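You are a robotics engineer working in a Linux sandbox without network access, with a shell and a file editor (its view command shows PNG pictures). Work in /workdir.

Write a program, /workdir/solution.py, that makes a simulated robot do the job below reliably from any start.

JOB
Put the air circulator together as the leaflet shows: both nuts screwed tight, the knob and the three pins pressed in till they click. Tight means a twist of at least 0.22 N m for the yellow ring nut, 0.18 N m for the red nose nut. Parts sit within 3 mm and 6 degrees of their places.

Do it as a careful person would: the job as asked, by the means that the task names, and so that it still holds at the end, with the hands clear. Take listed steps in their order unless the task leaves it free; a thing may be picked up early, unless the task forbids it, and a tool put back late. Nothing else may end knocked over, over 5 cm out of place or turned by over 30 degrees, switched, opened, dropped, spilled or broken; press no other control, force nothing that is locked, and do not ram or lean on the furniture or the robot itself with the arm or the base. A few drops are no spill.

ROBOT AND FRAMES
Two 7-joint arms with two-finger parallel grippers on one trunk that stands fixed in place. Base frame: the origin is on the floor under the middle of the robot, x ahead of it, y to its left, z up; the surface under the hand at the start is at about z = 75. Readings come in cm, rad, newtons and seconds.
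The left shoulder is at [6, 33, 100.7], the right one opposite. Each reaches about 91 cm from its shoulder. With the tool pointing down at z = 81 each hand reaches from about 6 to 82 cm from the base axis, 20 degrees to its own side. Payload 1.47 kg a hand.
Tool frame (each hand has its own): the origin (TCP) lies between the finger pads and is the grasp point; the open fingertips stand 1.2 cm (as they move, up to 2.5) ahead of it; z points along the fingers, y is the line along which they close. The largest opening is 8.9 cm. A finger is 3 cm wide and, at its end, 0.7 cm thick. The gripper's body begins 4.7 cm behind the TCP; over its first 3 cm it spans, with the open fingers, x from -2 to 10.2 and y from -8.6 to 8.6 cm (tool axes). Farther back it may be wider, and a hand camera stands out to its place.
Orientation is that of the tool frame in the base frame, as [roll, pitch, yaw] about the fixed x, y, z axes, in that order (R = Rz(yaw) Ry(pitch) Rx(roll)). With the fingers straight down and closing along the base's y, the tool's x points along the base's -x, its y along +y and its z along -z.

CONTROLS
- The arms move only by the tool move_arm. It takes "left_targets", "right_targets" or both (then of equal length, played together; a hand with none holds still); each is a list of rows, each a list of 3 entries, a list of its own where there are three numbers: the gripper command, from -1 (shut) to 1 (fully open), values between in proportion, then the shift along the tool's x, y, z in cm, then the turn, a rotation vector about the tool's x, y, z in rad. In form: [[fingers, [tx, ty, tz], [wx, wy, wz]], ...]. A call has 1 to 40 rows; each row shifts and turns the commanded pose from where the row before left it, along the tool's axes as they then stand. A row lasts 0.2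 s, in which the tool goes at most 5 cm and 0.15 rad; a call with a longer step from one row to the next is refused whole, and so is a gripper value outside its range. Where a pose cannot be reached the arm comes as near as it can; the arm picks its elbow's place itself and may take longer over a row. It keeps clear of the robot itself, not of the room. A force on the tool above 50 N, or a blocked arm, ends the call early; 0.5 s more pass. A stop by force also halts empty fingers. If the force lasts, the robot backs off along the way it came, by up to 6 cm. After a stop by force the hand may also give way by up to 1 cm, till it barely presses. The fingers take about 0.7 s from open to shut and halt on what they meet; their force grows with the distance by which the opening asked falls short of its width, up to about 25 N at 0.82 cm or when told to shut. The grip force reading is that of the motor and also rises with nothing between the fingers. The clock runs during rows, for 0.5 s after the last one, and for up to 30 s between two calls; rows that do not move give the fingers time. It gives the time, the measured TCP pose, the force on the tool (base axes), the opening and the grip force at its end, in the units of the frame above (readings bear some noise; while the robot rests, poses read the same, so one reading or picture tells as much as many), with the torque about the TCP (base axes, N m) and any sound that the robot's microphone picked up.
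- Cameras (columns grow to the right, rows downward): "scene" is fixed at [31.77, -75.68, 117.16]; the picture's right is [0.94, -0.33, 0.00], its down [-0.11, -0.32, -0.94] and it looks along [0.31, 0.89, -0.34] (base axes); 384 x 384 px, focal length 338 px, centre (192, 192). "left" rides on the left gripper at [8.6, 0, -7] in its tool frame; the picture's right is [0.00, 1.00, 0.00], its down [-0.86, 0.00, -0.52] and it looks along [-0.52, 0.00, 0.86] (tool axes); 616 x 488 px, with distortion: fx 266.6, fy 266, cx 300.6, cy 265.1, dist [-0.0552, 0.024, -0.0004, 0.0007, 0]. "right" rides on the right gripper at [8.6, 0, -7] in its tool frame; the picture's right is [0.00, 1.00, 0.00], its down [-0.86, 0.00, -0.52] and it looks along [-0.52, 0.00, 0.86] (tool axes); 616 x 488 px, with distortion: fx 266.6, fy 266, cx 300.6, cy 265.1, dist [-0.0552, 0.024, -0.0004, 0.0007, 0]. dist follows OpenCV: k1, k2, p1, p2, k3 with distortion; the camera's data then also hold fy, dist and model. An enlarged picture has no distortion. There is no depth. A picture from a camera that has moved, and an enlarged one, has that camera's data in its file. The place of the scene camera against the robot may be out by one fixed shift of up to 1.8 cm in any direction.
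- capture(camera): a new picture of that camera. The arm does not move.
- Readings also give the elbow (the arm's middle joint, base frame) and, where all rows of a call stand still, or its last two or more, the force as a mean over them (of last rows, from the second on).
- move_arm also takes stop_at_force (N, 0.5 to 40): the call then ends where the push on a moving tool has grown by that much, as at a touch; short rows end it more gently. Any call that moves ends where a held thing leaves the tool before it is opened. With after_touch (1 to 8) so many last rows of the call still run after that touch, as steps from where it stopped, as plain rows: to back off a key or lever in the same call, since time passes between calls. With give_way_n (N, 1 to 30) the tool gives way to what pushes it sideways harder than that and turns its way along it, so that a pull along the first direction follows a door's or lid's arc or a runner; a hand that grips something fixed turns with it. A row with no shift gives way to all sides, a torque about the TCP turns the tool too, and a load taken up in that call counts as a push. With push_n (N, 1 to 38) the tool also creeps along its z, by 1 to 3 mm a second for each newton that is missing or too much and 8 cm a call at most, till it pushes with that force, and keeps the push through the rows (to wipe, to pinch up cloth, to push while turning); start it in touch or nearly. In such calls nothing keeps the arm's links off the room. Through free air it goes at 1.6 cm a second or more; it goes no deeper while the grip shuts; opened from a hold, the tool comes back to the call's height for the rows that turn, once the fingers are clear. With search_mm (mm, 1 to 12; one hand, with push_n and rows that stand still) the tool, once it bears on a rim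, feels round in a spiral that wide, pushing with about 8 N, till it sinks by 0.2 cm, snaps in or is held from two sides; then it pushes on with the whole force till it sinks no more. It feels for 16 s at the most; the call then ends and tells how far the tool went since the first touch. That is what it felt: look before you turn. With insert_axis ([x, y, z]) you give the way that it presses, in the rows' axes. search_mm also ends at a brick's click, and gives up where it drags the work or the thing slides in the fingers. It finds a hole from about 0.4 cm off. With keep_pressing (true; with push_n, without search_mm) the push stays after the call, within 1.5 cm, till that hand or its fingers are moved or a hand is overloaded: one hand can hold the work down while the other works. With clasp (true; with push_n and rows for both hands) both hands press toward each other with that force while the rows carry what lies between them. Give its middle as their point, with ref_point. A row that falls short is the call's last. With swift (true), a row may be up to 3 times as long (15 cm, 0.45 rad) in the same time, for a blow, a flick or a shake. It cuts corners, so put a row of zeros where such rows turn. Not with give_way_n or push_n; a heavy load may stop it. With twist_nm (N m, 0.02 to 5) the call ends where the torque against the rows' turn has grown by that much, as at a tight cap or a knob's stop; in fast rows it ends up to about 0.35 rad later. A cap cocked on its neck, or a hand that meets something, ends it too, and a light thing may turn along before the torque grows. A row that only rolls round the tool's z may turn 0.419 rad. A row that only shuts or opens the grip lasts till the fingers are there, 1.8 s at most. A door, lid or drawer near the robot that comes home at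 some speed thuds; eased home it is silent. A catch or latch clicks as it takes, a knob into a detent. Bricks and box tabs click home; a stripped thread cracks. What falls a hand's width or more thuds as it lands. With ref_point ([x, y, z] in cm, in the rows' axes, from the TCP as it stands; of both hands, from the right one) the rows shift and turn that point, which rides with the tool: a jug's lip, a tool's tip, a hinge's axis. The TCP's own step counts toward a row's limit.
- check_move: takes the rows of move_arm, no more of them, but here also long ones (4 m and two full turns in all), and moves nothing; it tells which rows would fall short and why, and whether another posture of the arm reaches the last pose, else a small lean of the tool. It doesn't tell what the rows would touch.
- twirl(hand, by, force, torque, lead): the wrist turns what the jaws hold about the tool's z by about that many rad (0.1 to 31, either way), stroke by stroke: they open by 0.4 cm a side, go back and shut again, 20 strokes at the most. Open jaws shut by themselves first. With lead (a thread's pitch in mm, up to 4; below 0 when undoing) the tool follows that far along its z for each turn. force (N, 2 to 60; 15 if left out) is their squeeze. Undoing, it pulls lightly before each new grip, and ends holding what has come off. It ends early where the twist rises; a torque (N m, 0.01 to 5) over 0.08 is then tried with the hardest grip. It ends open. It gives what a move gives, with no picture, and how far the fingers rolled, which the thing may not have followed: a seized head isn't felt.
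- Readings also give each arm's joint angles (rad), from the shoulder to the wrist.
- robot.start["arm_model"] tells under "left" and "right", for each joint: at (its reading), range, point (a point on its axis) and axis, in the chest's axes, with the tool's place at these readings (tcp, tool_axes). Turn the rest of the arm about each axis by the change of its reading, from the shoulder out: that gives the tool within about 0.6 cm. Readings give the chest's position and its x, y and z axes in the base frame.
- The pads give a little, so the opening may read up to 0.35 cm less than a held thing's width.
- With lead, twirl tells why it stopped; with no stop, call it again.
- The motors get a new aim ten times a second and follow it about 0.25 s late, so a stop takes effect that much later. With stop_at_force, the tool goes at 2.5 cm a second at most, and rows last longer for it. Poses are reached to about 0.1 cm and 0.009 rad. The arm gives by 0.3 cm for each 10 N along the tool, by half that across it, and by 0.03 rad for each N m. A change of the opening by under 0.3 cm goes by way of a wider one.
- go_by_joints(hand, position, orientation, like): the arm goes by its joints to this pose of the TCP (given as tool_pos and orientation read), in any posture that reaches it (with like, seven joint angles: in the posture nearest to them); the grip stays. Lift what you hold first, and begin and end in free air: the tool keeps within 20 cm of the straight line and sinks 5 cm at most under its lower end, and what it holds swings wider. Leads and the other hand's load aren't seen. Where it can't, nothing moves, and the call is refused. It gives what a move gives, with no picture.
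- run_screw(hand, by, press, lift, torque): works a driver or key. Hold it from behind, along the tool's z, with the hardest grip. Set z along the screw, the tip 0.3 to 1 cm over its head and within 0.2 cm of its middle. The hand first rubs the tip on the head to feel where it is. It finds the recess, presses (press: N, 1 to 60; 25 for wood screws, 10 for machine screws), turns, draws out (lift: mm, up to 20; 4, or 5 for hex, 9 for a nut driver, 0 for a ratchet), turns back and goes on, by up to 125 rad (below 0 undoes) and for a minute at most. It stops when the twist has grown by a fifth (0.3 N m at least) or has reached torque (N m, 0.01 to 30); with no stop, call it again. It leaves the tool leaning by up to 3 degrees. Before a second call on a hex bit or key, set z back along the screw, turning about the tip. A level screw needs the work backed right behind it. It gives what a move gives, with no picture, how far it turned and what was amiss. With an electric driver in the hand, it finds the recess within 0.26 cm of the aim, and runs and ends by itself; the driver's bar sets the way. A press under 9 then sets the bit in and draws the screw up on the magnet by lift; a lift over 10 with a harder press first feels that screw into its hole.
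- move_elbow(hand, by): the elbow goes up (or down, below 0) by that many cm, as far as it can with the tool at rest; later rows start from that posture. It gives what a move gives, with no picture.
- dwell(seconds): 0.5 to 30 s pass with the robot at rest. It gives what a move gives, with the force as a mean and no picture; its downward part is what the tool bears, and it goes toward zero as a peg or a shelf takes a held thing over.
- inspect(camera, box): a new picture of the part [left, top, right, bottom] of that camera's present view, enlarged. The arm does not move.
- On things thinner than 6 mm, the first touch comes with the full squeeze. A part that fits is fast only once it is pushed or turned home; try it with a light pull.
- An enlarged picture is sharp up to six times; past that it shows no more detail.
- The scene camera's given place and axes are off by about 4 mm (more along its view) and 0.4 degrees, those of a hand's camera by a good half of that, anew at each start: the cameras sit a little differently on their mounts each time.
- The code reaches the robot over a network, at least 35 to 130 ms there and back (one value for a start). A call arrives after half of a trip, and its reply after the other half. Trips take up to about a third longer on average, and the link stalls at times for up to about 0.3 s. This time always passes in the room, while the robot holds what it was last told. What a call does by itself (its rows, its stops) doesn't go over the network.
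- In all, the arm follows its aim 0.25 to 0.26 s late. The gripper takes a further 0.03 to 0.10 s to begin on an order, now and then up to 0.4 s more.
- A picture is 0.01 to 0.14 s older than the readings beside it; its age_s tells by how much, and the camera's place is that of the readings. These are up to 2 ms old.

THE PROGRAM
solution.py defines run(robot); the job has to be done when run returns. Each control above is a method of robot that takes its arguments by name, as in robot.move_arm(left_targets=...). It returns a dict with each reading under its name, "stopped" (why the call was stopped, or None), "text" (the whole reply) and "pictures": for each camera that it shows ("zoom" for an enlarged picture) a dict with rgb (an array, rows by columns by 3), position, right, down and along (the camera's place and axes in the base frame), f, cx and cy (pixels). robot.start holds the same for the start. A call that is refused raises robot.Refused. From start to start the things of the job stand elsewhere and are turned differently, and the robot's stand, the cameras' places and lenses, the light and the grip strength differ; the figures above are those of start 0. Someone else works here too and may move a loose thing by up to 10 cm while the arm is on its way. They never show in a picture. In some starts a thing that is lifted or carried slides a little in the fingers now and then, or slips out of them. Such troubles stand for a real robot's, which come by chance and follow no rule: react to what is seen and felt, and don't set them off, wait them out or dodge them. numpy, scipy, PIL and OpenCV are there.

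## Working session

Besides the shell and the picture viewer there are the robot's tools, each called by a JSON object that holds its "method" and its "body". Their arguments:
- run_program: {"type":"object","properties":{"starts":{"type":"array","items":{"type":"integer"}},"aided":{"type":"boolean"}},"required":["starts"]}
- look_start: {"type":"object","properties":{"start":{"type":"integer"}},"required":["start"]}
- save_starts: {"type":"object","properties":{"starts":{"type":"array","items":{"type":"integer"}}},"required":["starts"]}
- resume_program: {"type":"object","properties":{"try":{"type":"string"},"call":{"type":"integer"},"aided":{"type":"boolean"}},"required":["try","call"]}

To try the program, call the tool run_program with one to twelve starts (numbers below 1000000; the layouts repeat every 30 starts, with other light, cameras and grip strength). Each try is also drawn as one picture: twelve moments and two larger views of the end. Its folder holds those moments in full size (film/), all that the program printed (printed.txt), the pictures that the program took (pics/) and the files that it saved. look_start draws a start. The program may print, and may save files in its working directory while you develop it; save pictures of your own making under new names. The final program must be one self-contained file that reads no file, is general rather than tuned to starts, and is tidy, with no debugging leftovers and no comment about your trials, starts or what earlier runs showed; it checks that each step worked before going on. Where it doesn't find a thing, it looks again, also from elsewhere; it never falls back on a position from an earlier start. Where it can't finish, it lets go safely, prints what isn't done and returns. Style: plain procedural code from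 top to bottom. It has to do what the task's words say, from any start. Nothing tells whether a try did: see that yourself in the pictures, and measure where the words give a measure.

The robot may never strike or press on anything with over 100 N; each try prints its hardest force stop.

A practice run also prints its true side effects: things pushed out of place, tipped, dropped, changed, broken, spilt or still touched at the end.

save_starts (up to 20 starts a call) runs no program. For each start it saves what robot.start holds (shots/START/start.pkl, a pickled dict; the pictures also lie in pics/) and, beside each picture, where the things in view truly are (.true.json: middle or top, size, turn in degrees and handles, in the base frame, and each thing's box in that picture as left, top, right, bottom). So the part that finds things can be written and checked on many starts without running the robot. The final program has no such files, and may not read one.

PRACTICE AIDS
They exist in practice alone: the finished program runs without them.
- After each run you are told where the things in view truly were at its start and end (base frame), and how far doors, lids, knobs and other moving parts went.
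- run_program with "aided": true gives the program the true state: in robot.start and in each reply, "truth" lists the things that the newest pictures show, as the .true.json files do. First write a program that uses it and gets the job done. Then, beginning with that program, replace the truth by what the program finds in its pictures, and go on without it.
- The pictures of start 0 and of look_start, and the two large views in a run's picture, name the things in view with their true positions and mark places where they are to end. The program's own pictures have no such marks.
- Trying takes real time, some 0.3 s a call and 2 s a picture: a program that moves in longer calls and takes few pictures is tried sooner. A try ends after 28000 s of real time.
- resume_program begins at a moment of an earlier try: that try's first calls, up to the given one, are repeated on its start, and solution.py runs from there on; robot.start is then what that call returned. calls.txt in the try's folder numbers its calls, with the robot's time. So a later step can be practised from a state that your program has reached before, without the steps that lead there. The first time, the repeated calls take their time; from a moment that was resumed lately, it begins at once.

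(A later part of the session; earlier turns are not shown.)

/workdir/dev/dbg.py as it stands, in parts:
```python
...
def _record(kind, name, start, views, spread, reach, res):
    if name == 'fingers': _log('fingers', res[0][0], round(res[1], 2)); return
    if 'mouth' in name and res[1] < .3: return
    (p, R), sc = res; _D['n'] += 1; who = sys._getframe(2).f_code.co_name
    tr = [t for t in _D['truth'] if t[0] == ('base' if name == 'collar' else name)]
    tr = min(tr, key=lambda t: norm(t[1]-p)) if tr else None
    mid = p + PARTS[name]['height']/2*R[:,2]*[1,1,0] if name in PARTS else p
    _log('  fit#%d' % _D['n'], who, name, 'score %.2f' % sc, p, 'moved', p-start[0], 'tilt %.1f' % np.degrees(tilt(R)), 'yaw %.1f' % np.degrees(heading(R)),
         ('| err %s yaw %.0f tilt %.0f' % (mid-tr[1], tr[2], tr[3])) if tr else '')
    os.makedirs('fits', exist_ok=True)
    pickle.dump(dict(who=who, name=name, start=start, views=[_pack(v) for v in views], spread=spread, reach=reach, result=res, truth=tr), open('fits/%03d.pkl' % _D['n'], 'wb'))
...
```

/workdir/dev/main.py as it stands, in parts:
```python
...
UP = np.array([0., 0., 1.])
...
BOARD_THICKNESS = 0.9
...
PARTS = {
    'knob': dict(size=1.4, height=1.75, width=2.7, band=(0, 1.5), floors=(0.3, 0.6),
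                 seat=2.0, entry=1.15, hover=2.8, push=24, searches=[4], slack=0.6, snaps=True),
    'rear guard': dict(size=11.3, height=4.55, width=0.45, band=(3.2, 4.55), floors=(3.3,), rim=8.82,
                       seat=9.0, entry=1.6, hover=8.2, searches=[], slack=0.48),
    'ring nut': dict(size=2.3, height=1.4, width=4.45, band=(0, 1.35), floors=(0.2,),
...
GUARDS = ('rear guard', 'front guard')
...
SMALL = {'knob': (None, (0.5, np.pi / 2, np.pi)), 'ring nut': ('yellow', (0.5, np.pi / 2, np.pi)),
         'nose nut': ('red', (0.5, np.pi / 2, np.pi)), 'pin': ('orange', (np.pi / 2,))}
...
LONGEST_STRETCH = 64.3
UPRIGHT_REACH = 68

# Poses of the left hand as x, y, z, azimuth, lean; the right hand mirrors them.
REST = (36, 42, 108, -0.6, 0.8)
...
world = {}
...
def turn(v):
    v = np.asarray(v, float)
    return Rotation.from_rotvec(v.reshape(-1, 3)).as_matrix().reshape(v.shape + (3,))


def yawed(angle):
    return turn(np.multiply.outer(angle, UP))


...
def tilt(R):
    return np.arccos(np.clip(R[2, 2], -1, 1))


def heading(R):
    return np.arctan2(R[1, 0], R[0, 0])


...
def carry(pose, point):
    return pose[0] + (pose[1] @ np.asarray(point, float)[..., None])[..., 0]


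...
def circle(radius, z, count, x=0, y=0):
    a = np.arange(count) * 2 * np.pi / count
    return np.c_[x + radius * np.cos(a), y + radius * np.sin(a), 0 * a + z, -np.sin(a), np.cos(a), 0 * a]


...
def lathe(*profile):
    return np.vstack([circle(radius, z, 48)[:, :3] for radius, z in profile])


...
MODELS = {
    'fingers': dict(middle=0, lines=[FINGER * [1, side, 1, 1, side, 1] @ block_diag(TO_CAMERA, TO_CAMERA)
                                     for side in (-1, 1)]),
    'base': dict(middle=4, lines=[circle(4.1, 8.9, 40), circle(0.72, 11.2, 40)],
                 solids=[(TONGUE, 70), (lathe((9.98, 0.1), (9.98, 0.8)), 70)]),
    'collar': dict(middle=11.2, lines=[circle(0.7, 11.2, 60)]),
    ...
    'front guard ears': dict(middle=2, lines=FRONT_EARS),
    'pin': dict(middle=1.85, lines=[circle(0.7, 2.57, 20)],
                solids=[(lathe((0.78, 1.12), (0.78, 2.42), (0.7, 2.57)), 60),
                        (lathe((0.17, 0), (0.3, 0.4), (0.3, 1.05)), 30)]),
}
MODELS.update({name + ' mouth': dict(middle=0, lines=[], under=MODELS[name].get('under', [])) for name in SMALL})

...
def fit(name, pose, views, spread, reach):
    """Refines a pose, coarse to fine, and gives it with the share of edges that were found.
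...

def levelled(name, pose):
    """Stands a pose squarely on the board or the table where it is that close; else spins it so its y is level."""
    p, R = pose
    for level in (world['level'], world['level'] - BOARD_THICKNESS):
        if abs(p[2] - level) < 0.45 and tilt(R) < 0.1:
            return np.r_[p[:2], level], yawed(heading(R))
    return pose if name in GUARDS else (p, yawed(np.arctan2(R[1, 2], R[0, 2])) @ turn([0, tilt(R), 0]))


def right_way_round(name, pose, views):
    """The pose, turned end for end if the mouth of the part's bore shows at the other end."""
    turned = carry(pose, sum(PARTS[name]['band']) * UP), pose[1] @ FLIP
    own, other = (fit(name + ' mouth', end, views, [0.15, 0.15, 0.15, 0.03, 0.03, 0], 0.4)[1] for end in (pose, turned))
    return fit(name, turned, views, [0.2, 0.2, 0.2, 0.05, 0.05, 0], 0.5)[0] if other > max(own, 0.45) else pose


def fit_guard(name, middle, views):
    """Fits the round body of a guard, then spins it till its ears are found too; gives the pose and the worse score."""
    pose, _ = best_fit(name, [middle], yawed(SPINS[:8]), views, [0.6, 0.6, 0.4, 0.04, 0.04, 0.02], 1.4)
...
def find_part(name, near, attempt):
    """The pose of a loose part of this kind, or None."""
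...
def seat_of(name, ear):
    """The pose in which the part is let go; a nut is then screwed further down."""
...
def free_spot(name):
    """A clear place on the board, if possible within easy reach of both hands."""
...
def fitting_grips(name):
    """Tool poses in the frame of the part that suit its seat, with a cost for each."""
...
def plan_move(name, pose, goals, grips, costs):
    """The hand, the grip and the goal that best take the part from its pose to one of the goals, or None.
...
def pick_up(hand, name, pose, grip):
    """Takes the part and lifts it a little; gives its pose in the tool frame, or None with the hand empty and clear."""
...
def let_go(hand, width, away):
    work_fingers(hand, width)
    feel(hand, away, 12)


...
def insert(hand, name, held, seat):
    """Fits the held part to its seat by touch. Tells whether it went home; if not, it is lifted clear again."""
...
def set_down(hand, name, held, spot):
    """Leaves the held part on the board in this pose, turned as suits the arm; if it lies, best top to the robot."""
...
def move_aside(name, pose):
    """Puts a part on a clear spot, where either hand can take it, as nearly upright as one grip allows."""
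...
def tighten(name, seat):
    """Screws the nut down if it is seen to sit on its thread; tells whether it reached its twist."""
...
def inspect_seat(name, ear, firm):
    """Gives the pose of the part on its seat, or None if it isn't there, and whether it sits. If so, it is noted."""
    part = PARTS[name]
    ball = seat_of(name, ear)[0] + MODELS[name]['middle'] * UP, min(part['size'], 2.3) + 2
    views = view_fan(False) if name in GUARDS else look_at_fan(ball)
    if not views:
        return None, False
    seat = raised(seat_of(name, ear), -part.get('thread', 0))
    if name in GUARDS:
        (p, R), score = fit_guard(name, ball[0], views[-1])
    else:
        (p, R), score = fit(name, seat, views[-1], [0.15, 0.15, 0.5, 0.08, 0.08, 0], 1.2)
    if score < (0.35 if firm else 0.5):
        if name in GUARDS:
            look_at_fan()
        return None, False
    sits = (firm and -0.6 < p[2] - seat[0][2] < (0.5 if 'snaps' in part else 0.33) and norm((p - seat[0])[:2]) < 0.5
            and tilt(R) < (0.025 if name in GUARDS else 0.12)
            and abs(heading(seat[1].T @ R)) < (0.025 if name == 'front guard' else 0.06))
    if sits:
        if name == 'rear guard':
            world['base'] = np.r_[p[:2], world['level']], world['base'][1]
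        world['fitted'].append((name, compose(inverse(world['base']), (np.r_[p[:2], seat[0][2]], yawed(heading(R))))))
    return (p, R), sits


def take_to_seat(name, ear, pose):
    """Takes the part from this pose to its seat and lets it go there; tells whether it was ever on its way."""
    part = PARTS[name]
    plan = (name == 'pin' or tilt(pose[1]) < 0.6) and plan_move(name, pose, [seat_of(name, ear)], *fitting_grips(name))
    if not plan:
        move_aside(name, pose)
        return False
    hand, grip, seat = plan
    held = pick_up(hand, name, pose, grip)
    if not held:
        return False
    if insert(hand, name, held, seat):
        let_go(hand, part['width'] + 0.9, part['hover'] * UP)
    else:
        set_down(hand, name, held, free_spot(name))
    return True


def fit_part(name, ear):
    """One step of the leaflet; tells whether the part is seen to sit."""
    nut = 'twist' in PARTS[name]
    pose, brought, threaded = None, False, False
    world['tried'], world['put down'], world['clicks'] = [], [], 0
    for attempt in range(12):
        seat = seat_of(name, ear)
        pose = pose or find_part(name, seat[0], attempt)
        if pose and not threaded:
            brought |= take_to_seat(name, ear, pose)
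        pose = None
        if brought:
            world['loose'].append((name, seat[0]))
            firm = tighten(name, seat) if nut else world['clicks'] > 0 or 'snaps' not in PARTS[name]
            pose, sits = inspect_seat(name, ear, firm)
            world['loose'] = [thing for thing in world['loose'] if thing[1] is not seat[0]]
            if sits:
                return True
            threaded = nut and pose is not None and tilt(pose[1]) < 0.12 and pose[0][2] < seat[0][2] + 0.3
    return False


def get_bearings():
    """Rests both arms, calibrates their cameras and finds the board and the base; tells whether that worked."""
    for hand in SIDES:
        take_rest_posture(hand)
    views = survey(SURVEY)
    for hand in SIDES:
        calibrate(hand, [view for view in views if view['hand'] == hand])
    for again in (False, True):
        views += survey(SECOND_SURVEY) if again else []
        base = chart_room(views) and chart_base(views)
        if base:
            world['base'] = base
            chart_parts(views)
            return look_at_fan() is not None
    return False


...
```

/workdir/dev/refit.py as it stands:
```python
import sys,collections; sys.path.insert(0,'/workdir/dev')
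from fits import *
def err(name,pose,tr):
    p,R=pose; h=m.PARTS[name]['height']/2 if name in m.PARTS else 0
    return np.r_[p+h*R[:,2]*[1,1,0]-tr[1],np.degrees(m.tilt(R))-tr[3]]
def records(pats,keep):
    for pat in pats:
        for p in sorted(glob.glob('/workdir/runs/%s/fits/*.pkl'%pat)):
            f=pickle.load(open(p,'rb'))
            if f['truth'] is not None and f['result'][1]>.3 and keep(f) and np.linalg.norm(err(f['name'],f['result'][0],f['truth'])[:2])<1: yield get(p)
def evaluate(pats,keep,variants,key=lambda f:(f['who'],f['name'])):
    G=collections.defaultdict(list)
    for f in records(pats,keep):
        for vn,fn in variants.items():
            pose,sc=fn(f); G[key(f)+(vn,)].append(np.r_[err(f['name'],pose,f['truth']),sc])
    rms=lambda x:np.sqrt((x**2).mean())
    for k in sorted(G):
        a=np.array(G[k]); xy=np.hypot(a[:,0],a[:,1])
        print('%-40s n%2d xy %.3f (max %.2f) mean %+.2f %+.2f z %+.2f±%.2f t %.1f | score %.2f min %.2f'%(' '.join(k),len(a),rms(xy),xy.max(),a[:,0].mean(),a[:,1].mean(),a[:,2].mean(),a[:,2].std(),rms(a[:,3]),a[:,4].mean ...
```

```bash
cd /workdir && dev/lg 027_start14 | awk '/===== pin 2/{f=1} f' | head -40 | cut -c1-230
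```

```text
 289 878.7 ===== pin 2
 293 888.6 chart pin:55/-30=0.90,55/-31=0.19
 297 897.9 fit#53 fit_round_part pin score 0.76 [54.63 -29.8 76.06] moved [0.05 -0.27 0.16] tilt 2.5 yaw -0.0 | err [0.08 -0.12 0.16] yaw 233 tilt 0
 297 897.9 plan pin R+0 grip [-0.9 0. 4.12] roll -0.1>0.5 stretch 40>59 
 299 901.5 fit#54 pick_up pin score 0.77 [54.59 -29.78 75.93] moved [-0.04 0.02 0.03] tilt 0.1 yaw -0.0 | err [0.09 -0.08 0.03] yaw 233 tilt 0
 302 906.3 < pick_up [0.8 0. 4.16]
 303 910.0 move_ r 15 [60.32 1.46 97.65] F [0. 0.4 -1.2] w 0.0 J0.8,0.7,-0.3,1.1,0.2,1.4,-0.6 STOP15: the held thing left the tool heard: thud
 303 910.0 < insert False
 303 910.0 > set_down right pin [0.8 0. 4.16] [50.75 -6.75 75.9]
 305 914.5 < set_down None
 313 926.4 fit#55 track_fan front guard score 0.65 [66.04 11.03 89.07] moved [0.04 -0.01 -0.03] tilt 0.1 yaw -1.1 | err [0.04 0.11 -0.03] yaw -1 tilt 0
 313 926.4 fit#56 inspect_seat pin score 0.26 [60.64 2.33 87.76] moved [-0.2 -0.08 -0.92] tilt 2.6 yaw -0.0 | err [-1.22 6.88 11.86] yaw 176 tilt 180
 313 926.4 < inspect_seat (None, False)
 316 931.7 chart pin:62/-4=0.63,61/-3=0.25
 320 941.0 fit#57 fit_round_part pin score 0.56 [61.88 -4.61 74.83] moved [0.1 -0.22 -1.07] tilt 4.0 yaw -0.0 | err [0.03 -0.04 -1.07] yaw 176 tilt 180
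 320 941.0 plan pin L+0 grip [0.81 -0.81 4.12] roll -0.2>-1.6 stretch 61>58 
 324 954.8 fit#58 pick_up pin score 0.66 [61.93 -4.36 75.01] moved [0.05 0.25 0.01] tilt 0.0 yaw -0.0 | err [0.03 0.14 -0.89] yaw 176 tilt 180
 329 961.3 < pick_up [-1.13 0. 4.22]
 331 965.8 fit#59 measure_in_hand pin score 0.58 [60.99 2.45 91.59] moved [-0. 0.09 -0.22] tilt 2.8 yaw 60.1 | err [0.03 0.19 -1.11] yaw 102 tilt 180
 334 970.7 move_ l 6 stop=3 [60.33 1.41 93.2] F [-0.2 0.1 0.6] w 1.59 J0.1,0.6,0.6,1.3,-0.4,1.3,-1.4 STOP6: TOUCH
 335 987.9 move_ l 5 push=18 sear=4 [60.47 1.46 93.18] F [0.2 0.7 7.1] w 1.59 J0.1,0.6,0.6,1.3,-0.4,1.3,-1.4 the left went: [0.12, 0.05, -0.02]
 338 990.6 fit#60 measure_in_hand pin score 0.58 [60.82 2.55 91.6] moved [0.06 0.06 -0.11] tilt 2.8 yaw 60.0 | err [0.05 0.2 -1.1] yaw 102 tilt 180
 344 997.2 move_ l 6 stop=3 [60.3 1.24 93.16] F [-0.6 0.1 0.2] w 1.59 J0.2,0.6,0.6,1.3,-0.4,1.3,-1.3 STOP5: TOUCH
 345 1014.3 move_ l 5 push=18 sear=4 [60.19 1.22 93.13] F [2.9 -0.5 7.5] w 1.59 J0.2,0.6,0.6,1.4,-0.4,1.2,-1.3 the left went: [-0.11, -0.02, -0.02]
 348 1017.3 fit#61 measure_in_hand pin score 0.58 [60.81 2.43 91.6] moved [-0.01 -0.01 -0.04] tilt 3.8 yaw 60.0 | err [0.05 0.21 -1.1] yaw 102 tilt 179
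 353 1023.0 move_ l 6 stop=3 [60.23 0.9 93.13] F [-0.9 0.4 0.7] w 1.59 J0.2,0.7,0.5,1.3,-0.4,1.3,-1.3 STOP6: TOUCH
 354 1040.2 move_ l 5 push=18 sear=4 [60.33 0.88 93.09] F [-0.2 -1.2 7.7] w 1.59 J0.2,0.6,0.5,1.3,-0.4,1.3,-1.3 the left went: [0.09, 0.01, -0.03]
 355 1042.3 < insert False
 355 1042.3 > set_down left pin [-1.13 0. 4.22] [50.75 -6.75 75.9]
 357 1046.8 fit#62 measure_in_hand pin score 0.50 [50.7 -6.73 78.75] moved [0.01 0.08 -0.14] tilt 0.9 yaw 135.1 | err [-0.01 0.08 -0.95] yaw 177 tilt 176
 359 1050.4 move_ l 6 stop=2 [51.54 -7.56 79.25] F [0.4 -0.3 -0.2] w 1.59 J0.5,0.7,0.3,1.6,-0.3,0.9,0.1 STOP6: TOUCH
 361 1054.2 < set_down None
 367 1066.9 fit#63 track_fan front guard score 0.64 [66.13 10.96 89.05] moved [0.1 -0.08 -0.05] tilt 0.0 yaw -0.6 | err [0.03 0.04 -0.05] yaw -1 tilt 0
 367 1066.9 fit#64 inspect_seat pin score 0.30 [61.04 2.37 87.63] moved [0.04 0.07 -1.05] tilt 5.9 yaw 0.0 | err [-15.03 -8.43 -1.07] yaw -22 tilt 0
 367 1066.9 < inspect_seat (None, False)
 370 1071.5 chart pin:51/-7=0.57,50/-5=0.19
 374 1082.6 fit#65 fit_round_part pin score 0.60 [50.61 -6.91 74.72] moved [-0.15 -0.18 -0.25] tilt 5.3 yaw 0.0 | err [-0.07 -0.02 -1.18] yaw 177 tilt 180
 374 1082.6 plan pin L+0 grip [0.81 -0.81 4.12] roll -0.1>-1.6 stretch 53>58 
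 378 1100.7 fit#66 pick_up pin score 0.66 [50.78 -6.79 75.] moved [0.17 0.12 0.] tilt 0.0 yaw 0.0 | err [-0.02 0.11 -0.9] yaw 177 tilt 180
 382 1106.5 < pick_up [-1.16 0. 4.13]
```

```bash
cd /workdir && dev/lg 027_start10 | awk '/===== pin 1/{f=1} f' | grep -v -E "track_fan|chart" | head -42 | cut -c1-200
```

```text
 281 898.1 ===== pin 1
 289 916.9 fit#52 fit_round_part pin score 0.84 [44.75 -28.61 76.18] moved [0.03 -0.08 0.28] tilt 0.6 yaw -0.0 | err [-0.06 -0.02 0.28] yaw 67 tilt 0
 289 916.9 plan pin R+15 grip [0.45 0. 4.43] roll -0.1>-0.5 stretch 26>62 
 291 922.4 fit#53 pick_up pin score 0.76 [44.75 -28.65 75.92] moved [0. -0.04 0.02] tilt 0.1 yaw -0.0 | err [-0.05 -0.05 0.02] yaw 67 tilt 0
 294 927.3 < pick_up [-1.57 0. 4.17]
 295 930.1 move_ r 18 [57.99 -15.15 99.37] F [0.3 1.7 -1.4] w 0.0 J-0.2,0.1,0.6,2.0,-0.2,0.9,0.4 STOP11: the held thing left the tool heard: thud
 295 930.1 < insert False
 295 930.1 > set_down right pin [-1.57 0. 4.17] [46.25 11.5 75.9]
 297 934.6 < set_down None
 303 941.0 fit#55 inspect_seat pin score 0.27 [71.6 -0.98 88.21] moved [-0.07 -0.33 -0.47] tilt 4.1 yaw -0.0 | err [14.95 -9.19 -0.39] yaw 165 tilt 0
 303 941.0 < inspect_seat (None, False)
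 310 956.1 fit#56 fit_round_part pin score 0.88 [43.71 -16.93 76.17] moved [0.18 -0.14 0.27] tilt 0.6 yaw -0.0 | err [0.11 -0.11 0.27] yaw 175 tilt 0
 310 956.1 plan pin R+15 grip [0.43 0.12 4.43] roll -0.1>-0.5 stretch 28>62 
 312 960.1 fit#57 pick_up pin score 0.75 [43.6 -16.84 75.93] moved [-0.11 0.09 0.03] tilt 0.1 yaw -0.0 | err [-0. -0.04 0.03] yaw 175 tilt 0
 318 967.4 < pick_up [-1.58 -0. 4.15]
 320 971.6 fit#58 measure_in_hand pin score 0.82 [71.82 -0.51 91.82] moved [0.1 0.02 0.01] tilt 1.8 yaw -179.7 | err [0.09 -0.02 0.12] yaw 160 tilt 1
 328 979.9 move_ r 6 stop=3 [72.12 -0.61 93.77] F [-0.4 -0.7 -1.2] w 1.59 J0.5,0.9,-0.0,0.9,-0.1,1.1,0.5 STOP4: TOUCH
 329 987.9 move_ r 5 push=18 sear=4 [72.2 -0.55 93.04] F [0.3 0.2 -0.9] w 1.59 J0.5,0.9,-0.0,0.9,-0.1,1.2,0.5 STOP5: it sank and bears again, or is held from two sides the right went: [0.09, 0.06, -0.
 329 987.9 < insert True
 337 997.1 fit#60 inspect_seat pin score 0.72 [71.75 -0.58 88.7] moved [0.08 0.06 0.02] tilt 0.7 yaw -0.0 | err [0.04 0.04 0.1] yaw 158 tilt 1
 337 997.1 < inspect_seat ([71.75 -0.58 88.7], True)
 337 997.1 ===== pin ok R+15 x2
 337 997.1 ===== pin 2
 344 1012.9 fit#61 fit_round_part pin score 0.78 [52.39 -20.66 75.13] moved [0.29 -0.09 -0.77] tilt 0.4 yaw -0.0 | err [0.09 -0.16 -0.77] yaw 41 tilt 180
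 344 1012.9 plan pin R+0 grip [-0.87 -0.23 4.12] roll 0.0>0.6 stretch 40>50 
 346 1018.3 fit#62 pick_up pin score 0.70 [52.44 -20.47 74.99] moved [0.05 0.19 -0.01] tilt 0.0 yaw -0.0 | err [0.14 0.03 -0.91] yaw 41 tilt 180
 352 1025.7 < pick_up [0.95 0. 4.13]
 354 1028.9 fit#63 measure_in_hand pin score 0.61 [56.22 -9.24 91.56] moved [-0.03 -0.07 -0.23] tilt 2.3 yaw -120.1 | err [0.02 0.11 -1.04] yaw 87 tilt 180
 362 1037.0 move_ r 6 stop=3 [56.05 -10.11 93.2] F [1. -0.5 -0.2] w 1.54 J0.4,0.3,0.1,1.8,0.0,1.1,-0.6 STOP5: TOUCH
 363 1054.2 move_ r 5 push=18 sear=4 [56.04 -10.21 93.17] F [2.2 0.7 8.] w 1.54 J0.4,0.3,0.1,1.8,-0.0,1.0,-0.6 the right went: [-0.04, -0.12, -0.03]
 366 1057.0 fit#64 measure_in_hand pin score 0.63 [56.35 -9.4 91.55] moved [-0.07 -0.17 -0.14] tilt 2.7 yaw -119.9 | err [-0.02 0.05 -1.05] yaw 87 tilt 179
 374 1065.2 move_ r 6 stop=3 [56.08 -10.13 93.18] F [0.1 -0.2 -0.6] w 1.54 J0.4,0.3,0.1,1.8,0.0,1.0,-0.6 STOP5: TOUCH
 375 1082.4 move_ r 5 push=18 sear=4 [56.16 -10.1 93.15] F [1.7 1. 6.7] w 1.54 J0.3,0.3,0.1,1.8,0.0,1.0,-0.6 the right went: [-0.08, -0.05, -0.01]
 378 1085.2 fit#65 measure_in_hand pin score 0.65 [56.41 -9.32 91.43] moved [-0.04 -0.07 -0.18] tilt 1.1 yaw -120.1 | err [0.02 0.1 -1.07] yaw 87 tilt 179
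 381 1089.1 move_ r 6 stop=3 [56.03 -10.18 93.17] F [0.9 1.2 0.8] w 1.54 J0.3,0.3,0.1,1.8,0.0,1.0,-0.6 STOP6: TOUCH
 382 1106.3 move_ r 5 push=18 sear=4 [56.09 -10.23 93.11] F [-0.6 -0.3 8.3] w 1.54 J0.3,0.3,0.1,1.8,0.0,1.0,-0.6 the right went: [-0.04, -0.11, -0.03]
 383 1108.5 < insert False
 383 1108.5 > set_down right pin [0.95 0. 4.13] [46.25 11.5 75.9]
 385 1112.5 fit#66 measure_in_hand pin score 0.60 [46.06 11.61 78.61] moved [-0.12 -0.15 -0.28] tilt 3.2 yaw -135.2 | err [0.01 -0.03 -1.09] yaw 72 tilt 177
 388 1117.1 move_ r 6 stop=2 [45.44 10.7 79.19] F [-0.3 -0.3 1.] w 1.54 J0.7,0.6,0.2,1.8,-0.1,0.8,0.1 STOP6: TOUCH
 390 1120.9 < set_down None
 396 1127.2 fit#68 inspect_seat pin score 0.29 [56.7 -9.1 88.03] moved [0.3 0.11 -0.65] tilt 2.9 yaw -0.0 | err [-15.05 -8.54 -0.67] yaw 158 tilt 0
```

```bash
cd /workdir && dev/sm 027_start33 | grep -v -E "mouth|sear=|ears|inspect_seat \(|< set_down|< move_aside|< insert" | cut -c1-170
```

```text
 27 60.6 fit#3 pick_up knob score 0.09 [47.59 -1.9 75.9] tilt 0.0 yaw -0.0 | err [-1.51 -5.7 -0.] 0
 27 60.6 < pick_up None
 56 111.3 ===== knob ok L+0 x2
 143 467.0 plan impeller L+15 grip [0.21 -0.06 4.5] roll -0.0>-0.0 stretch 38>56
 150 478.6 move_ l 14 [57.07 16.96 97.01] F [-1.3 -2.1 0.3] w 0.0 STOP7: the held thing left the tool
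 150 478.6 > set_down left impeller [-1.36 -0. 4.38] [56.5 26.25 75.9]
 158 489.3 fit#30 inspect_seat impeller score 0.31 [65.5 1.5 87.57] tilt 2.7 yaw -0.3 | err [10.25 -18.21 11.67] 0
 172 520.6 fit#33 measure_in_hand impeller score 0.55 [65.92 1.15 92.97] tilt 1.7 yaw 149.9 | err [0.26 -0.28 0.27] 0
 190 566.9 ===== impel ok L+0 x2
 198 585.8 plan nose nut L+15 grip [0.23 -0.39 3.1] roll -0.2>-0.0 stretch 57>56
 239 806.9 plan front guard R+15 grip [0.2 0.12 6.78] roll 0.3>0.0 stretch 58>58
 245 828.4 move_ r 18 [75.36 -28.57 97.75] F [0.6 2.8 1.] w 0.0 STOP7: the held thing left the tool
 245 828.4 > set_down right front guard [-1.95 0. 6.52] [57.5 28.75 75.9]
 254 856.8 fit#46 fit_guard front guard score 0.44 [65.7 1.27 88.37] tilt 0.2 yaw -0.2 | err [-11.45 37.06 12.47] 0
 254 856.8 fit#48 fit_guard front guard score 0.44 [65.69 1.27 88.37] tilt 0.2 yaw -0.1 | err [-11.45 37.06 12.47] 0
 254 856.8 plan front guard L+15 grip [0.2 -0.12 6.78] roll -0.0>-0.0 stretch 57>57
 256 871.2 fit#49 pick_up front guard score 0.41 [65.69 1.35 88.36] tilt 0.2 yaw -0.1 | err [-11.45 37.14 12.46] 0
 261 879.2 < pick_up None
 265 892.1 fit#50 fit_guard front guard score 0.44 [65.66 1.27 88.37] tilt 0.2 yaw -0.3 | err [-11.49 37.05 12.47] 0
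 265 892.1 fit#52 fit_guard front guard score 0.43 [65.66 1.27 88.36] tilt 0.2 yaw 0.3 | err [-11.49 37.06 12.46] 0
 277 927.8 plan front guard R+22 grip [-0.1 0.03 6.87] roll -0.5>-0.8 stretch 56>58
 300 983.6 ===== front ok R+22 x3
 308 1011.5 plan pin L+22 grip [-1.89 -0.51 3.6] roll 1.0>-0.7 stretch 60>45
 338 1083.3 plan pin R+30 grip [-0.31 0. 4.54] roll 0.0>-0.5 stretch 26>61
 376 1169.3 move_ r 15 [60.38 -10.8 98.23] F [-0.2 0.7 0.3] w 0.01 STOP15: the held thing left the tool heard: thud
 376 1169.3 > set_down right pin [0.96 -0. 4.11] [51.5 -11.25 75.9]
 386 1191.1 fit#75 inspect_seat pin score 0.29 [60.75 -7.16 87.94] tilt 5.1 yaw 0.1 | err [0.24 -17.23 -0.66] 0
 394 1214.1 fit#76 fit_round_part pin score 0.32 [61.47 -18.67 75.04] tilt 2.3 yaw 0.0 | err [0.13 0.6 -0.66] 90
 394 1214.1 fit#77 fit_round_part pin score 0.70 [61.3 -20.56 76.71] tilt 91.5 yaw -64.1 | err [0.03 0.04 1.01] 90
 394 1214.1 plan pin NONE
 394 1214.1 > move_aside pin [61.3 -20.56 76.71]
 394 1214.1 plan pin R-95 grip [-1.97 0. 1.58] roll -1.8>-1.5 stretch 49>43 lean 4>5 goal tilt 90
 396 1236.0 fit#78 pick_up pin score 0.66 [61.38 -20.47 76.71] tilt 91.5 yaw -91.0 | err [0.1 0.13 1.01] 90
 400 1241.5 > set_down right pin [1.74 0. 1.79] [51.5 -11. 77.1]
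 402 1245.1 fit#79 measure_in_hand pin score 0.78 [51.41 -10.96 79.77] tilt 83.6 yaw 164.3 | err [-0.23 0.07 0.57] 88
 415 1279.5 fit#81 inspect_seat pin score 0.31 [60.92 -7.34 87.83] tilt 1.0 yaw -0.0 | err [10.31 3.34 12.03] 90
 423 1300.6 fit#82 fit_round_part pin score 0.41 [50.1 -10.58 74.9] tilt 4.5 yaw 0.2 | err [-0.55 0.21 -0.9] 90
 423 1300.6 fit#83 fit_round_part pin score 0.70 [51.82 -11.04 76.97] tilt 87.7 yaw 148.0 | err [-0.03 -0. 1.17] 90
 423 1300.6 plan pin R+46 grip [-2.27 0. 3.03] roll 2.4>0.6 stretch 32>39 lean 42>46 goal tilt 0
 425 1322.3 fit#84 pick_up pin score 0.54 [51.16 -10.87 76.97] tilt 87.7 yaw 164.8 | err [-0.69 0.17 1.17] 90
 430 1330.4 < pick_up None
 438 1350.0 fit#86 inspect_seat pin score 0.31 [60.92 -7.31 87.85] tilt 1.3 yaw 0.0 | err [7. 3.06 12.25] 90
 446 1371.3 fit#87 fit_round_part pin score 0.13 [53.84 -8.92 75.69] tilt 11.5 yaw 0.3 | err [-0.12 1.23 0.09] 90
 446 1371.3 fit#88 fit_round_part pin score 0.64 [52.78 -9.78 76.66] tilt 90.3 yaw 152.4 | err [0.02 -0. 1.06] 90
 446 1371.3 plan pin NONE
 446 1371.3 > move_aside pin [52.78 -9.78 76.66]
 446 1371.3 plan pin L+95 grip [-1.92 0. 1.08] roll 0.2>-0.3 stretch 55>55 lean 5>5 goal tilt 90
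 450 1396.5 fit#89 pick_up pin score 0.67 [52.84 -9.72 76.66] tilt 90.3 yaw 151.6 | err [0.09 0.07 1.06] 90
 454 1402.8 > set_down left pin [-1.23 0. 1.77] [51.5 -11.25 77.1]
 456 1408.6 fit#90 measure_in_hand pin score 0.80 [51.66 -11.36 80.06] tilt 92.6 yaw -167.2 | err [0.1 -0.08 1.16] 89
 466 1431.7 fit#92 inspect_seat pin score 0.30 [60.93 -7.29 87.92] tilt 0.5 yaw -0.0 | err [10.72 4.21 12.32] 90
 474 1448.4 fit#93 fit_round_part pin score 0.39 [49.65 -11.83 74.83] tilt 7.3 yaw 0.1 | err [-0.57 -0.16 -0.77] 90
 474 1448.4 fit#94 fit_round_part pin score 0.71 [51.42 -11.04 76.74] tilt 85.2 yaw -178.5 | err [-0.04 0.14 1.14] 90
 474 1448.4 plan pin L+46 grip [-2.27 0. 3.03] roll -2.1>1.5 stretch 48>61 lean 39>46 goal tilt 0
 478 1473.3 fit#95 pick_up pin score 0.82 [51.13 -11.36 76.74] tilt 85.3 yaw -165.8 | err [-0.33 -0.17 1.14] 90
 484 1486.8 fit#96 measure_in_hand pin score 0.79 [60.73 -7.46 91.39] tilt 0.8 yaw -135.3 | err [-0.06 -0.04 0.29] 5
 501 1511.8 ===== pin ok L+46 x7
```

```bash
cd /workdir && python3 dev/fits.py -z 027_start14 57 65 58 59 027_start10 61 62 63 52 && python3 -c "
import cv2; im=cv2.imread('/tmp/a.png'); print(im.shape)"
```

```text
(975, 1300, 3)
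```

View /tmp/a.png

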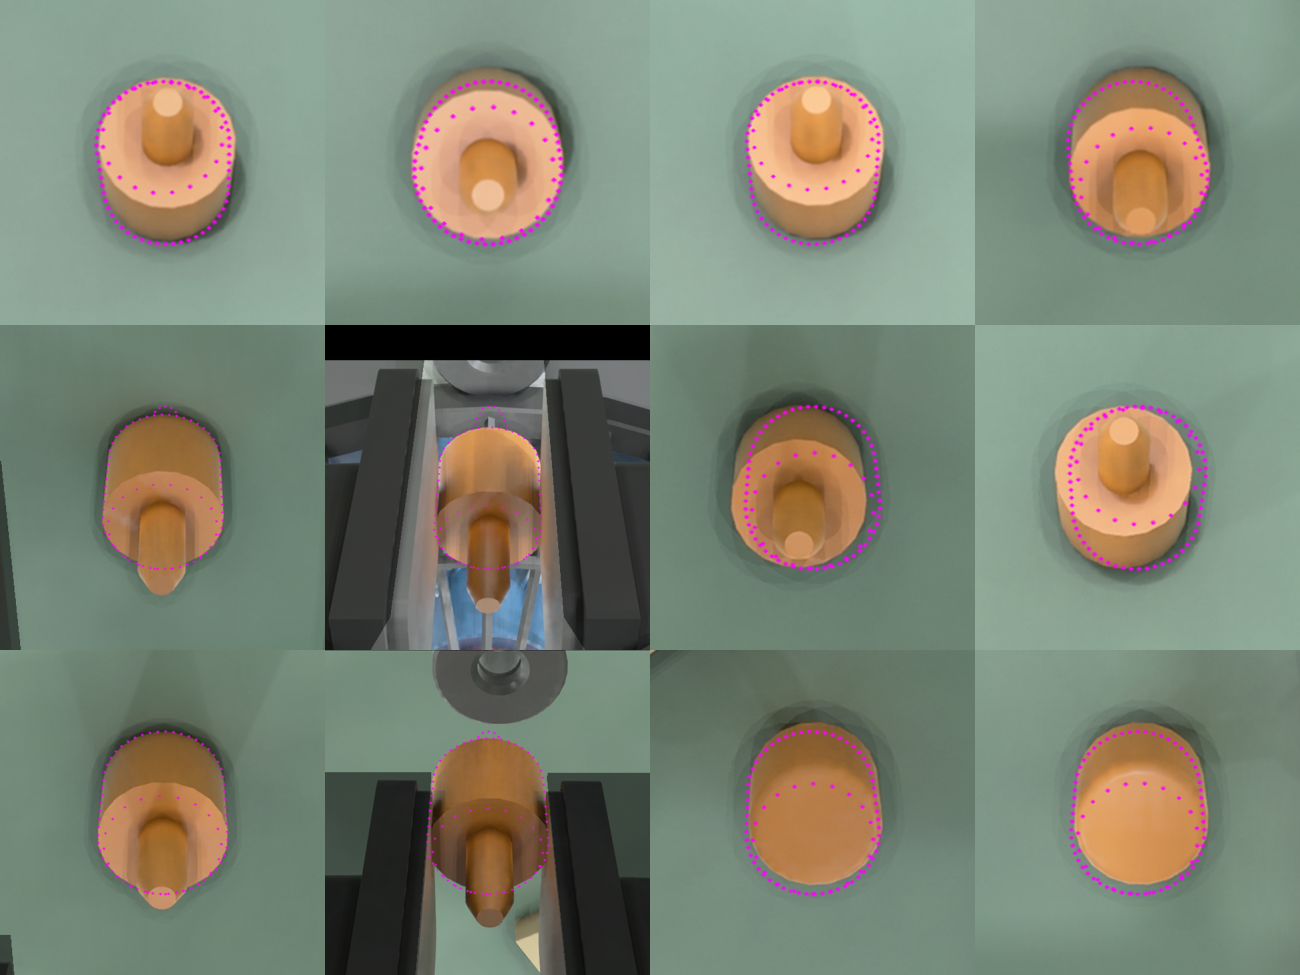

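```bash
cd /workdir && cp dev/main.py dev/main_027.py && cat > /tmp/pm.py <<'E'
import sys; sys.path.insert(0,'/workdir/dev')
from refit import *
V={'tip':dict(under=[m.circle(.17,0,24)]),'tip+root':dict(under=[m.circle(.17,0,24),m.circle(.32,1.1,24)]),
   'tip+shank':dict(under=[m.circle(.17,0,24)],solids=[(m.lathe((.17,0),(.3,.4),(.3,1.1)),30)])}
out=collections.defaultdict(list)
for f in records(['026*','027*'],lambda f:f['name']=='pin' and f['who'] in('measure_part','fit_round_part') and f['result'][1]>.45):
    pose=f['result'][0]; turned=m.carry(pose,3.51*m.UP),pose[1]@m.FLIP
    for k,v in V.items():
        m.MODELS['x']=dict(middle=0,lines=[],**v)
        own,other=(m.fit('x',e,f['views'],[.15,.15,.15,.03,.03,0],.4)[1] for e in (pose,turned))
        out[k,int(round(f['truth'][3]/90))*90].append((other,own))
for k in sorted(out):
    a=np.array(out[k]); print(k,len(a),'other',np.sort(a[:,0])[[0,len(a)//2,-2,-1]],'own',np.sort(a[:,1])[[0,len(a)//2,-1]],'other-own max',(a[:,0]-a[:,1]).max().round(2))
E
python3 /tmp/pm.py
```

```text
('tip', 0) 51 other [0.11 0.21 0.24 0.25] own [0. 0. 0.] other-own max 0.25
('tip', 90) 13 other [0.   0.01 0.03 0.56] own [0.   0.   0.65] other-own max 0.03
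('tip', 180) 23 other [0.64 0.75 0.79 0.85] own [0. 0. 0.] other-own max 0.85
('tip+root', 0) 51 other [0.11 0.16 0.22 0.23] own [0. 0. 0.] other-own max 0.23
('tip+root', 90) 13 other [0.   0.21 0.25 0.28] own [0.   0.3  0.41] other-own max 0.28
('tip+root', 180) 23 other [0.57 0.62 0.67 0.69] own [0. 0. 0.] other-own max 0.69
('tip+shank', 0) 51 other [0.17 0.25 0.29 0.3 ] own [0.1  0.2  0.32] other-own max 0.11
('tip+shank', 90) 13 other [0.06 0.09 0.12 0.12] own [0.65 0.69 0.78] other-own max -0.57
('tip+shank', 180) 23 other [0.66 0.73 0.76 0.78] own [0.12 0.17 0.36] other-own max 0.61
```

```bash
cd /workdir && python3 - <<'E'
s=open('dev/main.py').read()
def rep(a,b,n=1):
    global s
    assert s.count(a)==n,(a,s.count(a))
    s=s.replace(a,b)
rep("""lines=[circle(0.7, 2.57, 20)],
""","""lines=[circle(0.7, 2.57, 20)], under=[circle(0.17, 0, 24)],
""")
rep("""MODELS.update({name + ' mouth': dict(middle=0, lines=[], under=MODELS[name].get('under', [])) for name in SMALL})""",
    """MODELS.update({name + ' foot': dict(middle=0, lines=[], under=MODELS[name]['under']) for name in SMALL})""")
rep("""if the mouth of the part's bore shows at the other end.""","""if the marks of the part's foot (a bore or a tip) show at the other end.""")
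rep("name + ' mouth', end,","name + ' foot', end,")
old=s[s.index("def levelled("):s.index("def right_way_round(")]
new='''def levelled(name, pose):
    """Sets a pose squarely on the board or the table, standing or lying, where it is that close.

    A round part is also spun about its axis so that its y is level.
    """
    part = PARTS[name]
    band = np.mean(part['band'])
    middle, R = carry(pose, band * UP), pose[1]
    azimuth = heading(R) if name in GUARDS else np.arctan2(R[1, 2], R[0, 2])
    for lean, height in ((0, band), (np.pi / 2, part['width'] / 2), (np.pi, part['height'] - band)):
        for level in (world['level'], world['level'] - BOARD_THICKNESS):
            if abs(middle[2] - height - level) < 0.45 and abs(tilt(R) - lean) < 0.11:
                R = yawed(azimuth) @ turn([0, lean, 0])
                return np.r_[middle[:2], level + height] - band * R[:, 2], R
    return pose if name in GUARDS else (pose[0], yawed(azimuth) @ turn([0, tilt(R), 0]))


'''
s=s.replace(old,new)
rep("if score < (0.35 if firm else 0.5):","if score < (0.35 if firm else 0.52):")
rep("firm and -0.6 < p[2]","firm and -0.5 < p[2]")
old=s[s.index("def take_to_seat("):s.index("def get_bearings(")]
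new='''def take_to_seat(name, ear, pose):
    """Takes the part from this pose to its seat; tells whether it went home, or None if it was never on its way."""
    part = PARTS[name]
    plan = (name == 'pin' or tilt(pose[1]) < 0.6) and plan_move(name, pose, [seat_of(name, ear)], *fitting_grips(name))
    if not plan:
        move_aside(name, pose)
        return None
    hand, grip, seat = plan
    held = pick_up(hand, name, pose, grip)
    if not held:
        return None
    home = insert(hand, name, held, seat)
    if home:
        let_go(hand, part['width'] + 0.9, part['hover'] * UP)
    else:
        set_down(hand, name, held, free_spot(name))
    return home


def fit_part(name, ear):
    """One step of the leaflet; tells whether the part is seen to sit."""
    nut = 'twist' in PARTS[name]
    pose, home, threaded = None, False, False
    world['tried'], world['put down'], world['clicks'] = [], [], 0
    for attempt in range(ATTEMPTS):
        seat = seat_of(name, ear)
        if not threaded:
            pose = pose or find_part(name, seat[0], attempt)
            outcome = pose and take_to_seat(name, ear, pose)
            if outcome is None and pose and not home:
                pose = None
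                continue
            home = home if outcome is None else outcome
        world['loose'].append((name, seat[0]))
        firm = (home or threaded) and tighten(name, seat) if nut else home or world['clicks'] > 0
        pose, sits = inspect_seat(name, ear, firm)
        world['loose'] = [thing for thing in world['loose'] if thing[1] is not seat[0]]
        if sits:
            return True
        threaded = nut and pose is not None and tilt(pose[1]) < 0.12 and pose[0][2] < seat[0][2] + 0.3
    return False


'''
s=s.replace(old,new)
rep("UPRIGHT_REACH = 68\n","UPRIGHT_REACH = 68\nATTEMPTS = 14\n")
open('dev/main.py','w').write(s)
E
sed -i "s/'mouth' in name/'foot' in name/" dev/dbg.py; grep -n "def inspect_seat" -A 28 dev/main.py; dev/sm 027_start31 | grep -v -E "mouth|sear=|ears|inspect_seat \(|< set_down|< move_aside|< insert" | cut -c1-170; dev/sm 027_start36 | grep -v -E "mouth|sear=|ears|inspect_seat \(|< set_down|< move_aside|< insert|plan" | cut -c1-170; dev/sm 027_start10 | grep -v -E "mouth|sear=|ears|inspect_seat \(|< set_down|< move_aside|< insert|plan" | head -8| cut -c1-170
```

```text
1265:def inspect_seat(name, ear, firm):
1266-    """Gives the pose of the part on its seat, or None if it isn't there, and whether it sits. If so, it is noted."""
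1267-    part = PARTS[name]
1268-    ball = seat_of(name, ear)[0] + MODELS[name]['middle'] * UP, min(part['size'], 2.3) + 2
1269-    views = view_fan(False) if name in GUARDS else look_at_fan(ball)
1270-    if not views:
1271-        return None, False
1272-    seat = raised(seat_of(name, ear), -part.get('thread', 0))
1273-    if name in GUARDS:
1274-        (p, R), score = fit_guard(name, ball[0], views[-1])
1275-    else:
1276-        (p, R), score = fit(name, seat, views[-1], [0.15, 0.15, 0.5, 0.08, 0.08, 0], 1.2)
1277-    if score < (0.35 if firm else 0.52):
1278-        if name in GUARDS:
1279-            look_at_fan()
1280-        return None, False
1281-    sits = (firm and -0.5 < p[2] - seat[0][2] < (0.5 if 'snaps' in part else 0.33) and norm((p - seat[0])[:2]) < 0.5
1282-            and tilt(R) < (0.025 if name in GUARDS else 0.12)
1283-            and abs(heading(seat[1].T @ R)) < (0.025 if name == 'front guard' else 0.06))
1284-    if sits:
1285-        if name == 'rear guard':
1286-            world['base'] = np.r_[p[:2], world['level']], world['base'][1]
1287-        world['fitted'].append((name, compose(inverse(world['base']), (np.r_[p[:2], seat[0][2]], yawed(heading(R))))))
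1288-    return (p, R), sits
1289-
1290-
1291-def take_to_seat(name, ear, pose):
1292-    """Takes the part from this pose to its seat; tells whether it went home, or None if it was never on its way."""
1293-    part = PARTS[name]
 153 439.5 move_ l 15 [59.73 17.84 97.22] F [-0.9 -2.3 -0.8] w 0.0 STOP9: the held thing left the tool
 153 439.5 > set_down left impeller [0.03 0. 4.14] [56.75 30.75 75.9]
 161 456.7 fit#30 inspect_seat impeller score 0.29 [67.18 6.14 86.96] tilt 3.4 yaw 0.4 | err [11.18 -17.76 11.06] 0
 191 520.7 fit#35 inspect_seat impeller score 0.62 [67.24 5.97 86.82] tilt 2.2 yaw 0.4 | err [0.26 -0.12 -0.28] 0
 191 520.7 ===== impel ok L+0 x2
 199 541.0 fit#36 fit_round_part nose nut score 0.76 [61.7 -39.07 75.43] tilt 20.3 yaw 0.5 | err [0.1 -0. 0.53] 21
 199 541.0 fit#37 fit_round_part nose nut score 0.80 [61.71 -39.07 75.42] tilt 20.4 yaw -119.7 | err [0.1 -0.01 0.52] 21
 199 541.0 plan nose nut R+22 grip [0.1 0. 3.18] roll -1.5>-0.0 stretch 49>58 lean 2>22 goal tilt 0
 201 559.6 fit#38 pick_up nose nut score 0.79 [61.66 -38.92 75.49] tilt 20.5 yaw -91.5 | err [0.05 0.15 0.59] 21
 250 781.0 plan front guard R+22 grip [0.13 0.08 6.87] roll 0.4>-0.1 stretch 48>58
 258 802.0 move_ r 16 [67.71 -9.65 101.04] F [0. 1.5 -0.1] w 0.04 STOP11: the held thing left the tool heard: thud
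 258 802.0 > set_down right front guard [-2.77 0. 6.36] [57.75 33.25 75.9]
 266 826.1 fit#47 fit_guard front guard score 0.45 [67.07 5.93 88.37] tilt 0.3 yaw -0.5 | err [-0.95 26.52 12.47] 0
 266 826.1 fit#49 fit_guard front guard score 0.44 [67.07 5.93 88.37] tilt 0.4 yaw -0.1 | err [-0.95 26.52 12.47] 0
 266 826.1 plan front guard L+15 grip [0.23 -0.06 6.78] roll 0.2>0.1 stretch 56>56
 268 838.2 fit#50 pick_up front guard score 0.48 [67.02 6.02 88.37] tilt 0.4 yaw 0.0 | err [-1. 26.61 12.47] 0
 273 846.3 < pick_up None
 277 850.8 fit#51 fit_guard front guard score 0.45 [67.02 6.04 88.36] tilt 0.2 yaw -0.0 | err [-0.98 26.64 12.46] 0
 277 850.8 fit#53 fit_guard front guard score 0.45 [67.02 6.04 88.36] tilt 0.2 yaw -0.1 | err [-0.99 26.64 12.46] 0
 289 887.2 plan front guard R+22 grip [0.13 0.08 6.87] roll 0.4>-0.1 stretch 48>58
 315 937.7 ===== front ok R+22 x3
 354 1020.6 fit#68 fit_round_part pin score 0.86 [49.09 -9.32 76.35] tilt 0.4 yaw 0.0 | err [0.08 -0.02 0.45] 0
 354 1020.6 plan pin L+22 grip [-0.07 0.07 4.5] roll 0.1>0.4 stretch 44>62
 358 1033.0 fit#69 pick_up pin score 0.83 [49.18 -9.32 76.34] tilt 0.4 yaw -176.4 | err [0.17 -0.02 0.44] 0
 366 1044.1 fit#70 measure_in_hand pin score 0.74 [77.23 6.22 91.68] tilt 1.5 yaw 179.8 | err [0.16 0.05 0.38] 5
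 367 1046.2 move_ l 4 stop=5 [77.41 5.9 94.77] F [-0.2 0.8 -0.1] w 1.58 STOP4: TOUCH
 370 1048.3 fit#71 measure_in_hand pin score 0.74 [77.19 5.95 91.52] tilt 1.4 yaw -179.9 | err [0.09 0.08 0.32] 4
 392 1086.6 plan pin R+22 grip [-1.89 -0.51 3.6] roll -0.2>0.6 stretch 44>49
 169 508.1 fit#31 pick_up nose nut score 0.06 [47.39 -10.47 75.9] tilt 0.0 yaw 0.0 | err [-5.21 0.63 -0.] 1
 169 508.1 < pick_up None
 210 739.1 ===== nose ok L+0 x2
 272 898.8 fit#50 inspect_seat pin score 0.86 [60.49 10.03 88.94] tilt 1.7 yaw -0.0 | err [0.17 0. 0.34] 0
 312 990.7 fit#56 fit_round_part pin score 0.83 [58.96 -43.95 75.12] tilt 24.3 yaw -0.2 | err [0.1 0.08 0.52] 23
 312 990.7 fit#57 fit_round_part pin score 0.84 [58.96 -43.94 75.11] tilt 24.2 yaw 5.3 | err [0.1 0.09 0.51] 23
 314 1009.6 fit#58 pick_up pin score 0.76 [58.93 -43.93 75.19] tilt 24.1 yaw 85.0 | err [0.07 0.1 0.59] 23
 137 446.3 move_ l 15 [49.57 15.72 96.07] F [-0.6 -0.3 -0.2] w 0.03 STOP8: the held thing left the tool
 137 446.3 > set_down left impeller [-0.03 0. 4.13] [50.75 24. 75.9]
 147 470.3 fit#27 inspect_seat impeller score 0.28 [61.69 -0.58 87.21] tilt 3.2 yaw 0.6 | err [14.89 -19.97 11.31] 0
 177 550.4 ===== impel ok R+0 x2
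 289 916.9 fit#52 fit_round_part pin score 0.84 [44.75 -28.61 76.18] tilt 0.6 yaw -0.0 | err [-0.06 -0.02 0.28] 0
 295 930.1 move_ r 18 [57.99 -15.15 99.37] F [0.3 1.7 -1.4] w 0.0 STOP11: the held thing left the tool heard: thud
 295 930.1 > set_down right pin [-1.57 0. 4.17] [46.25 11.5 75.9]
 303 941.0 fit#55 inspect_seat pin score 0.27 [71.6 -0.98 88.21] tilt 4.1 yaw -0.0 | err [14.95 -9.19 -0.39] 0
```

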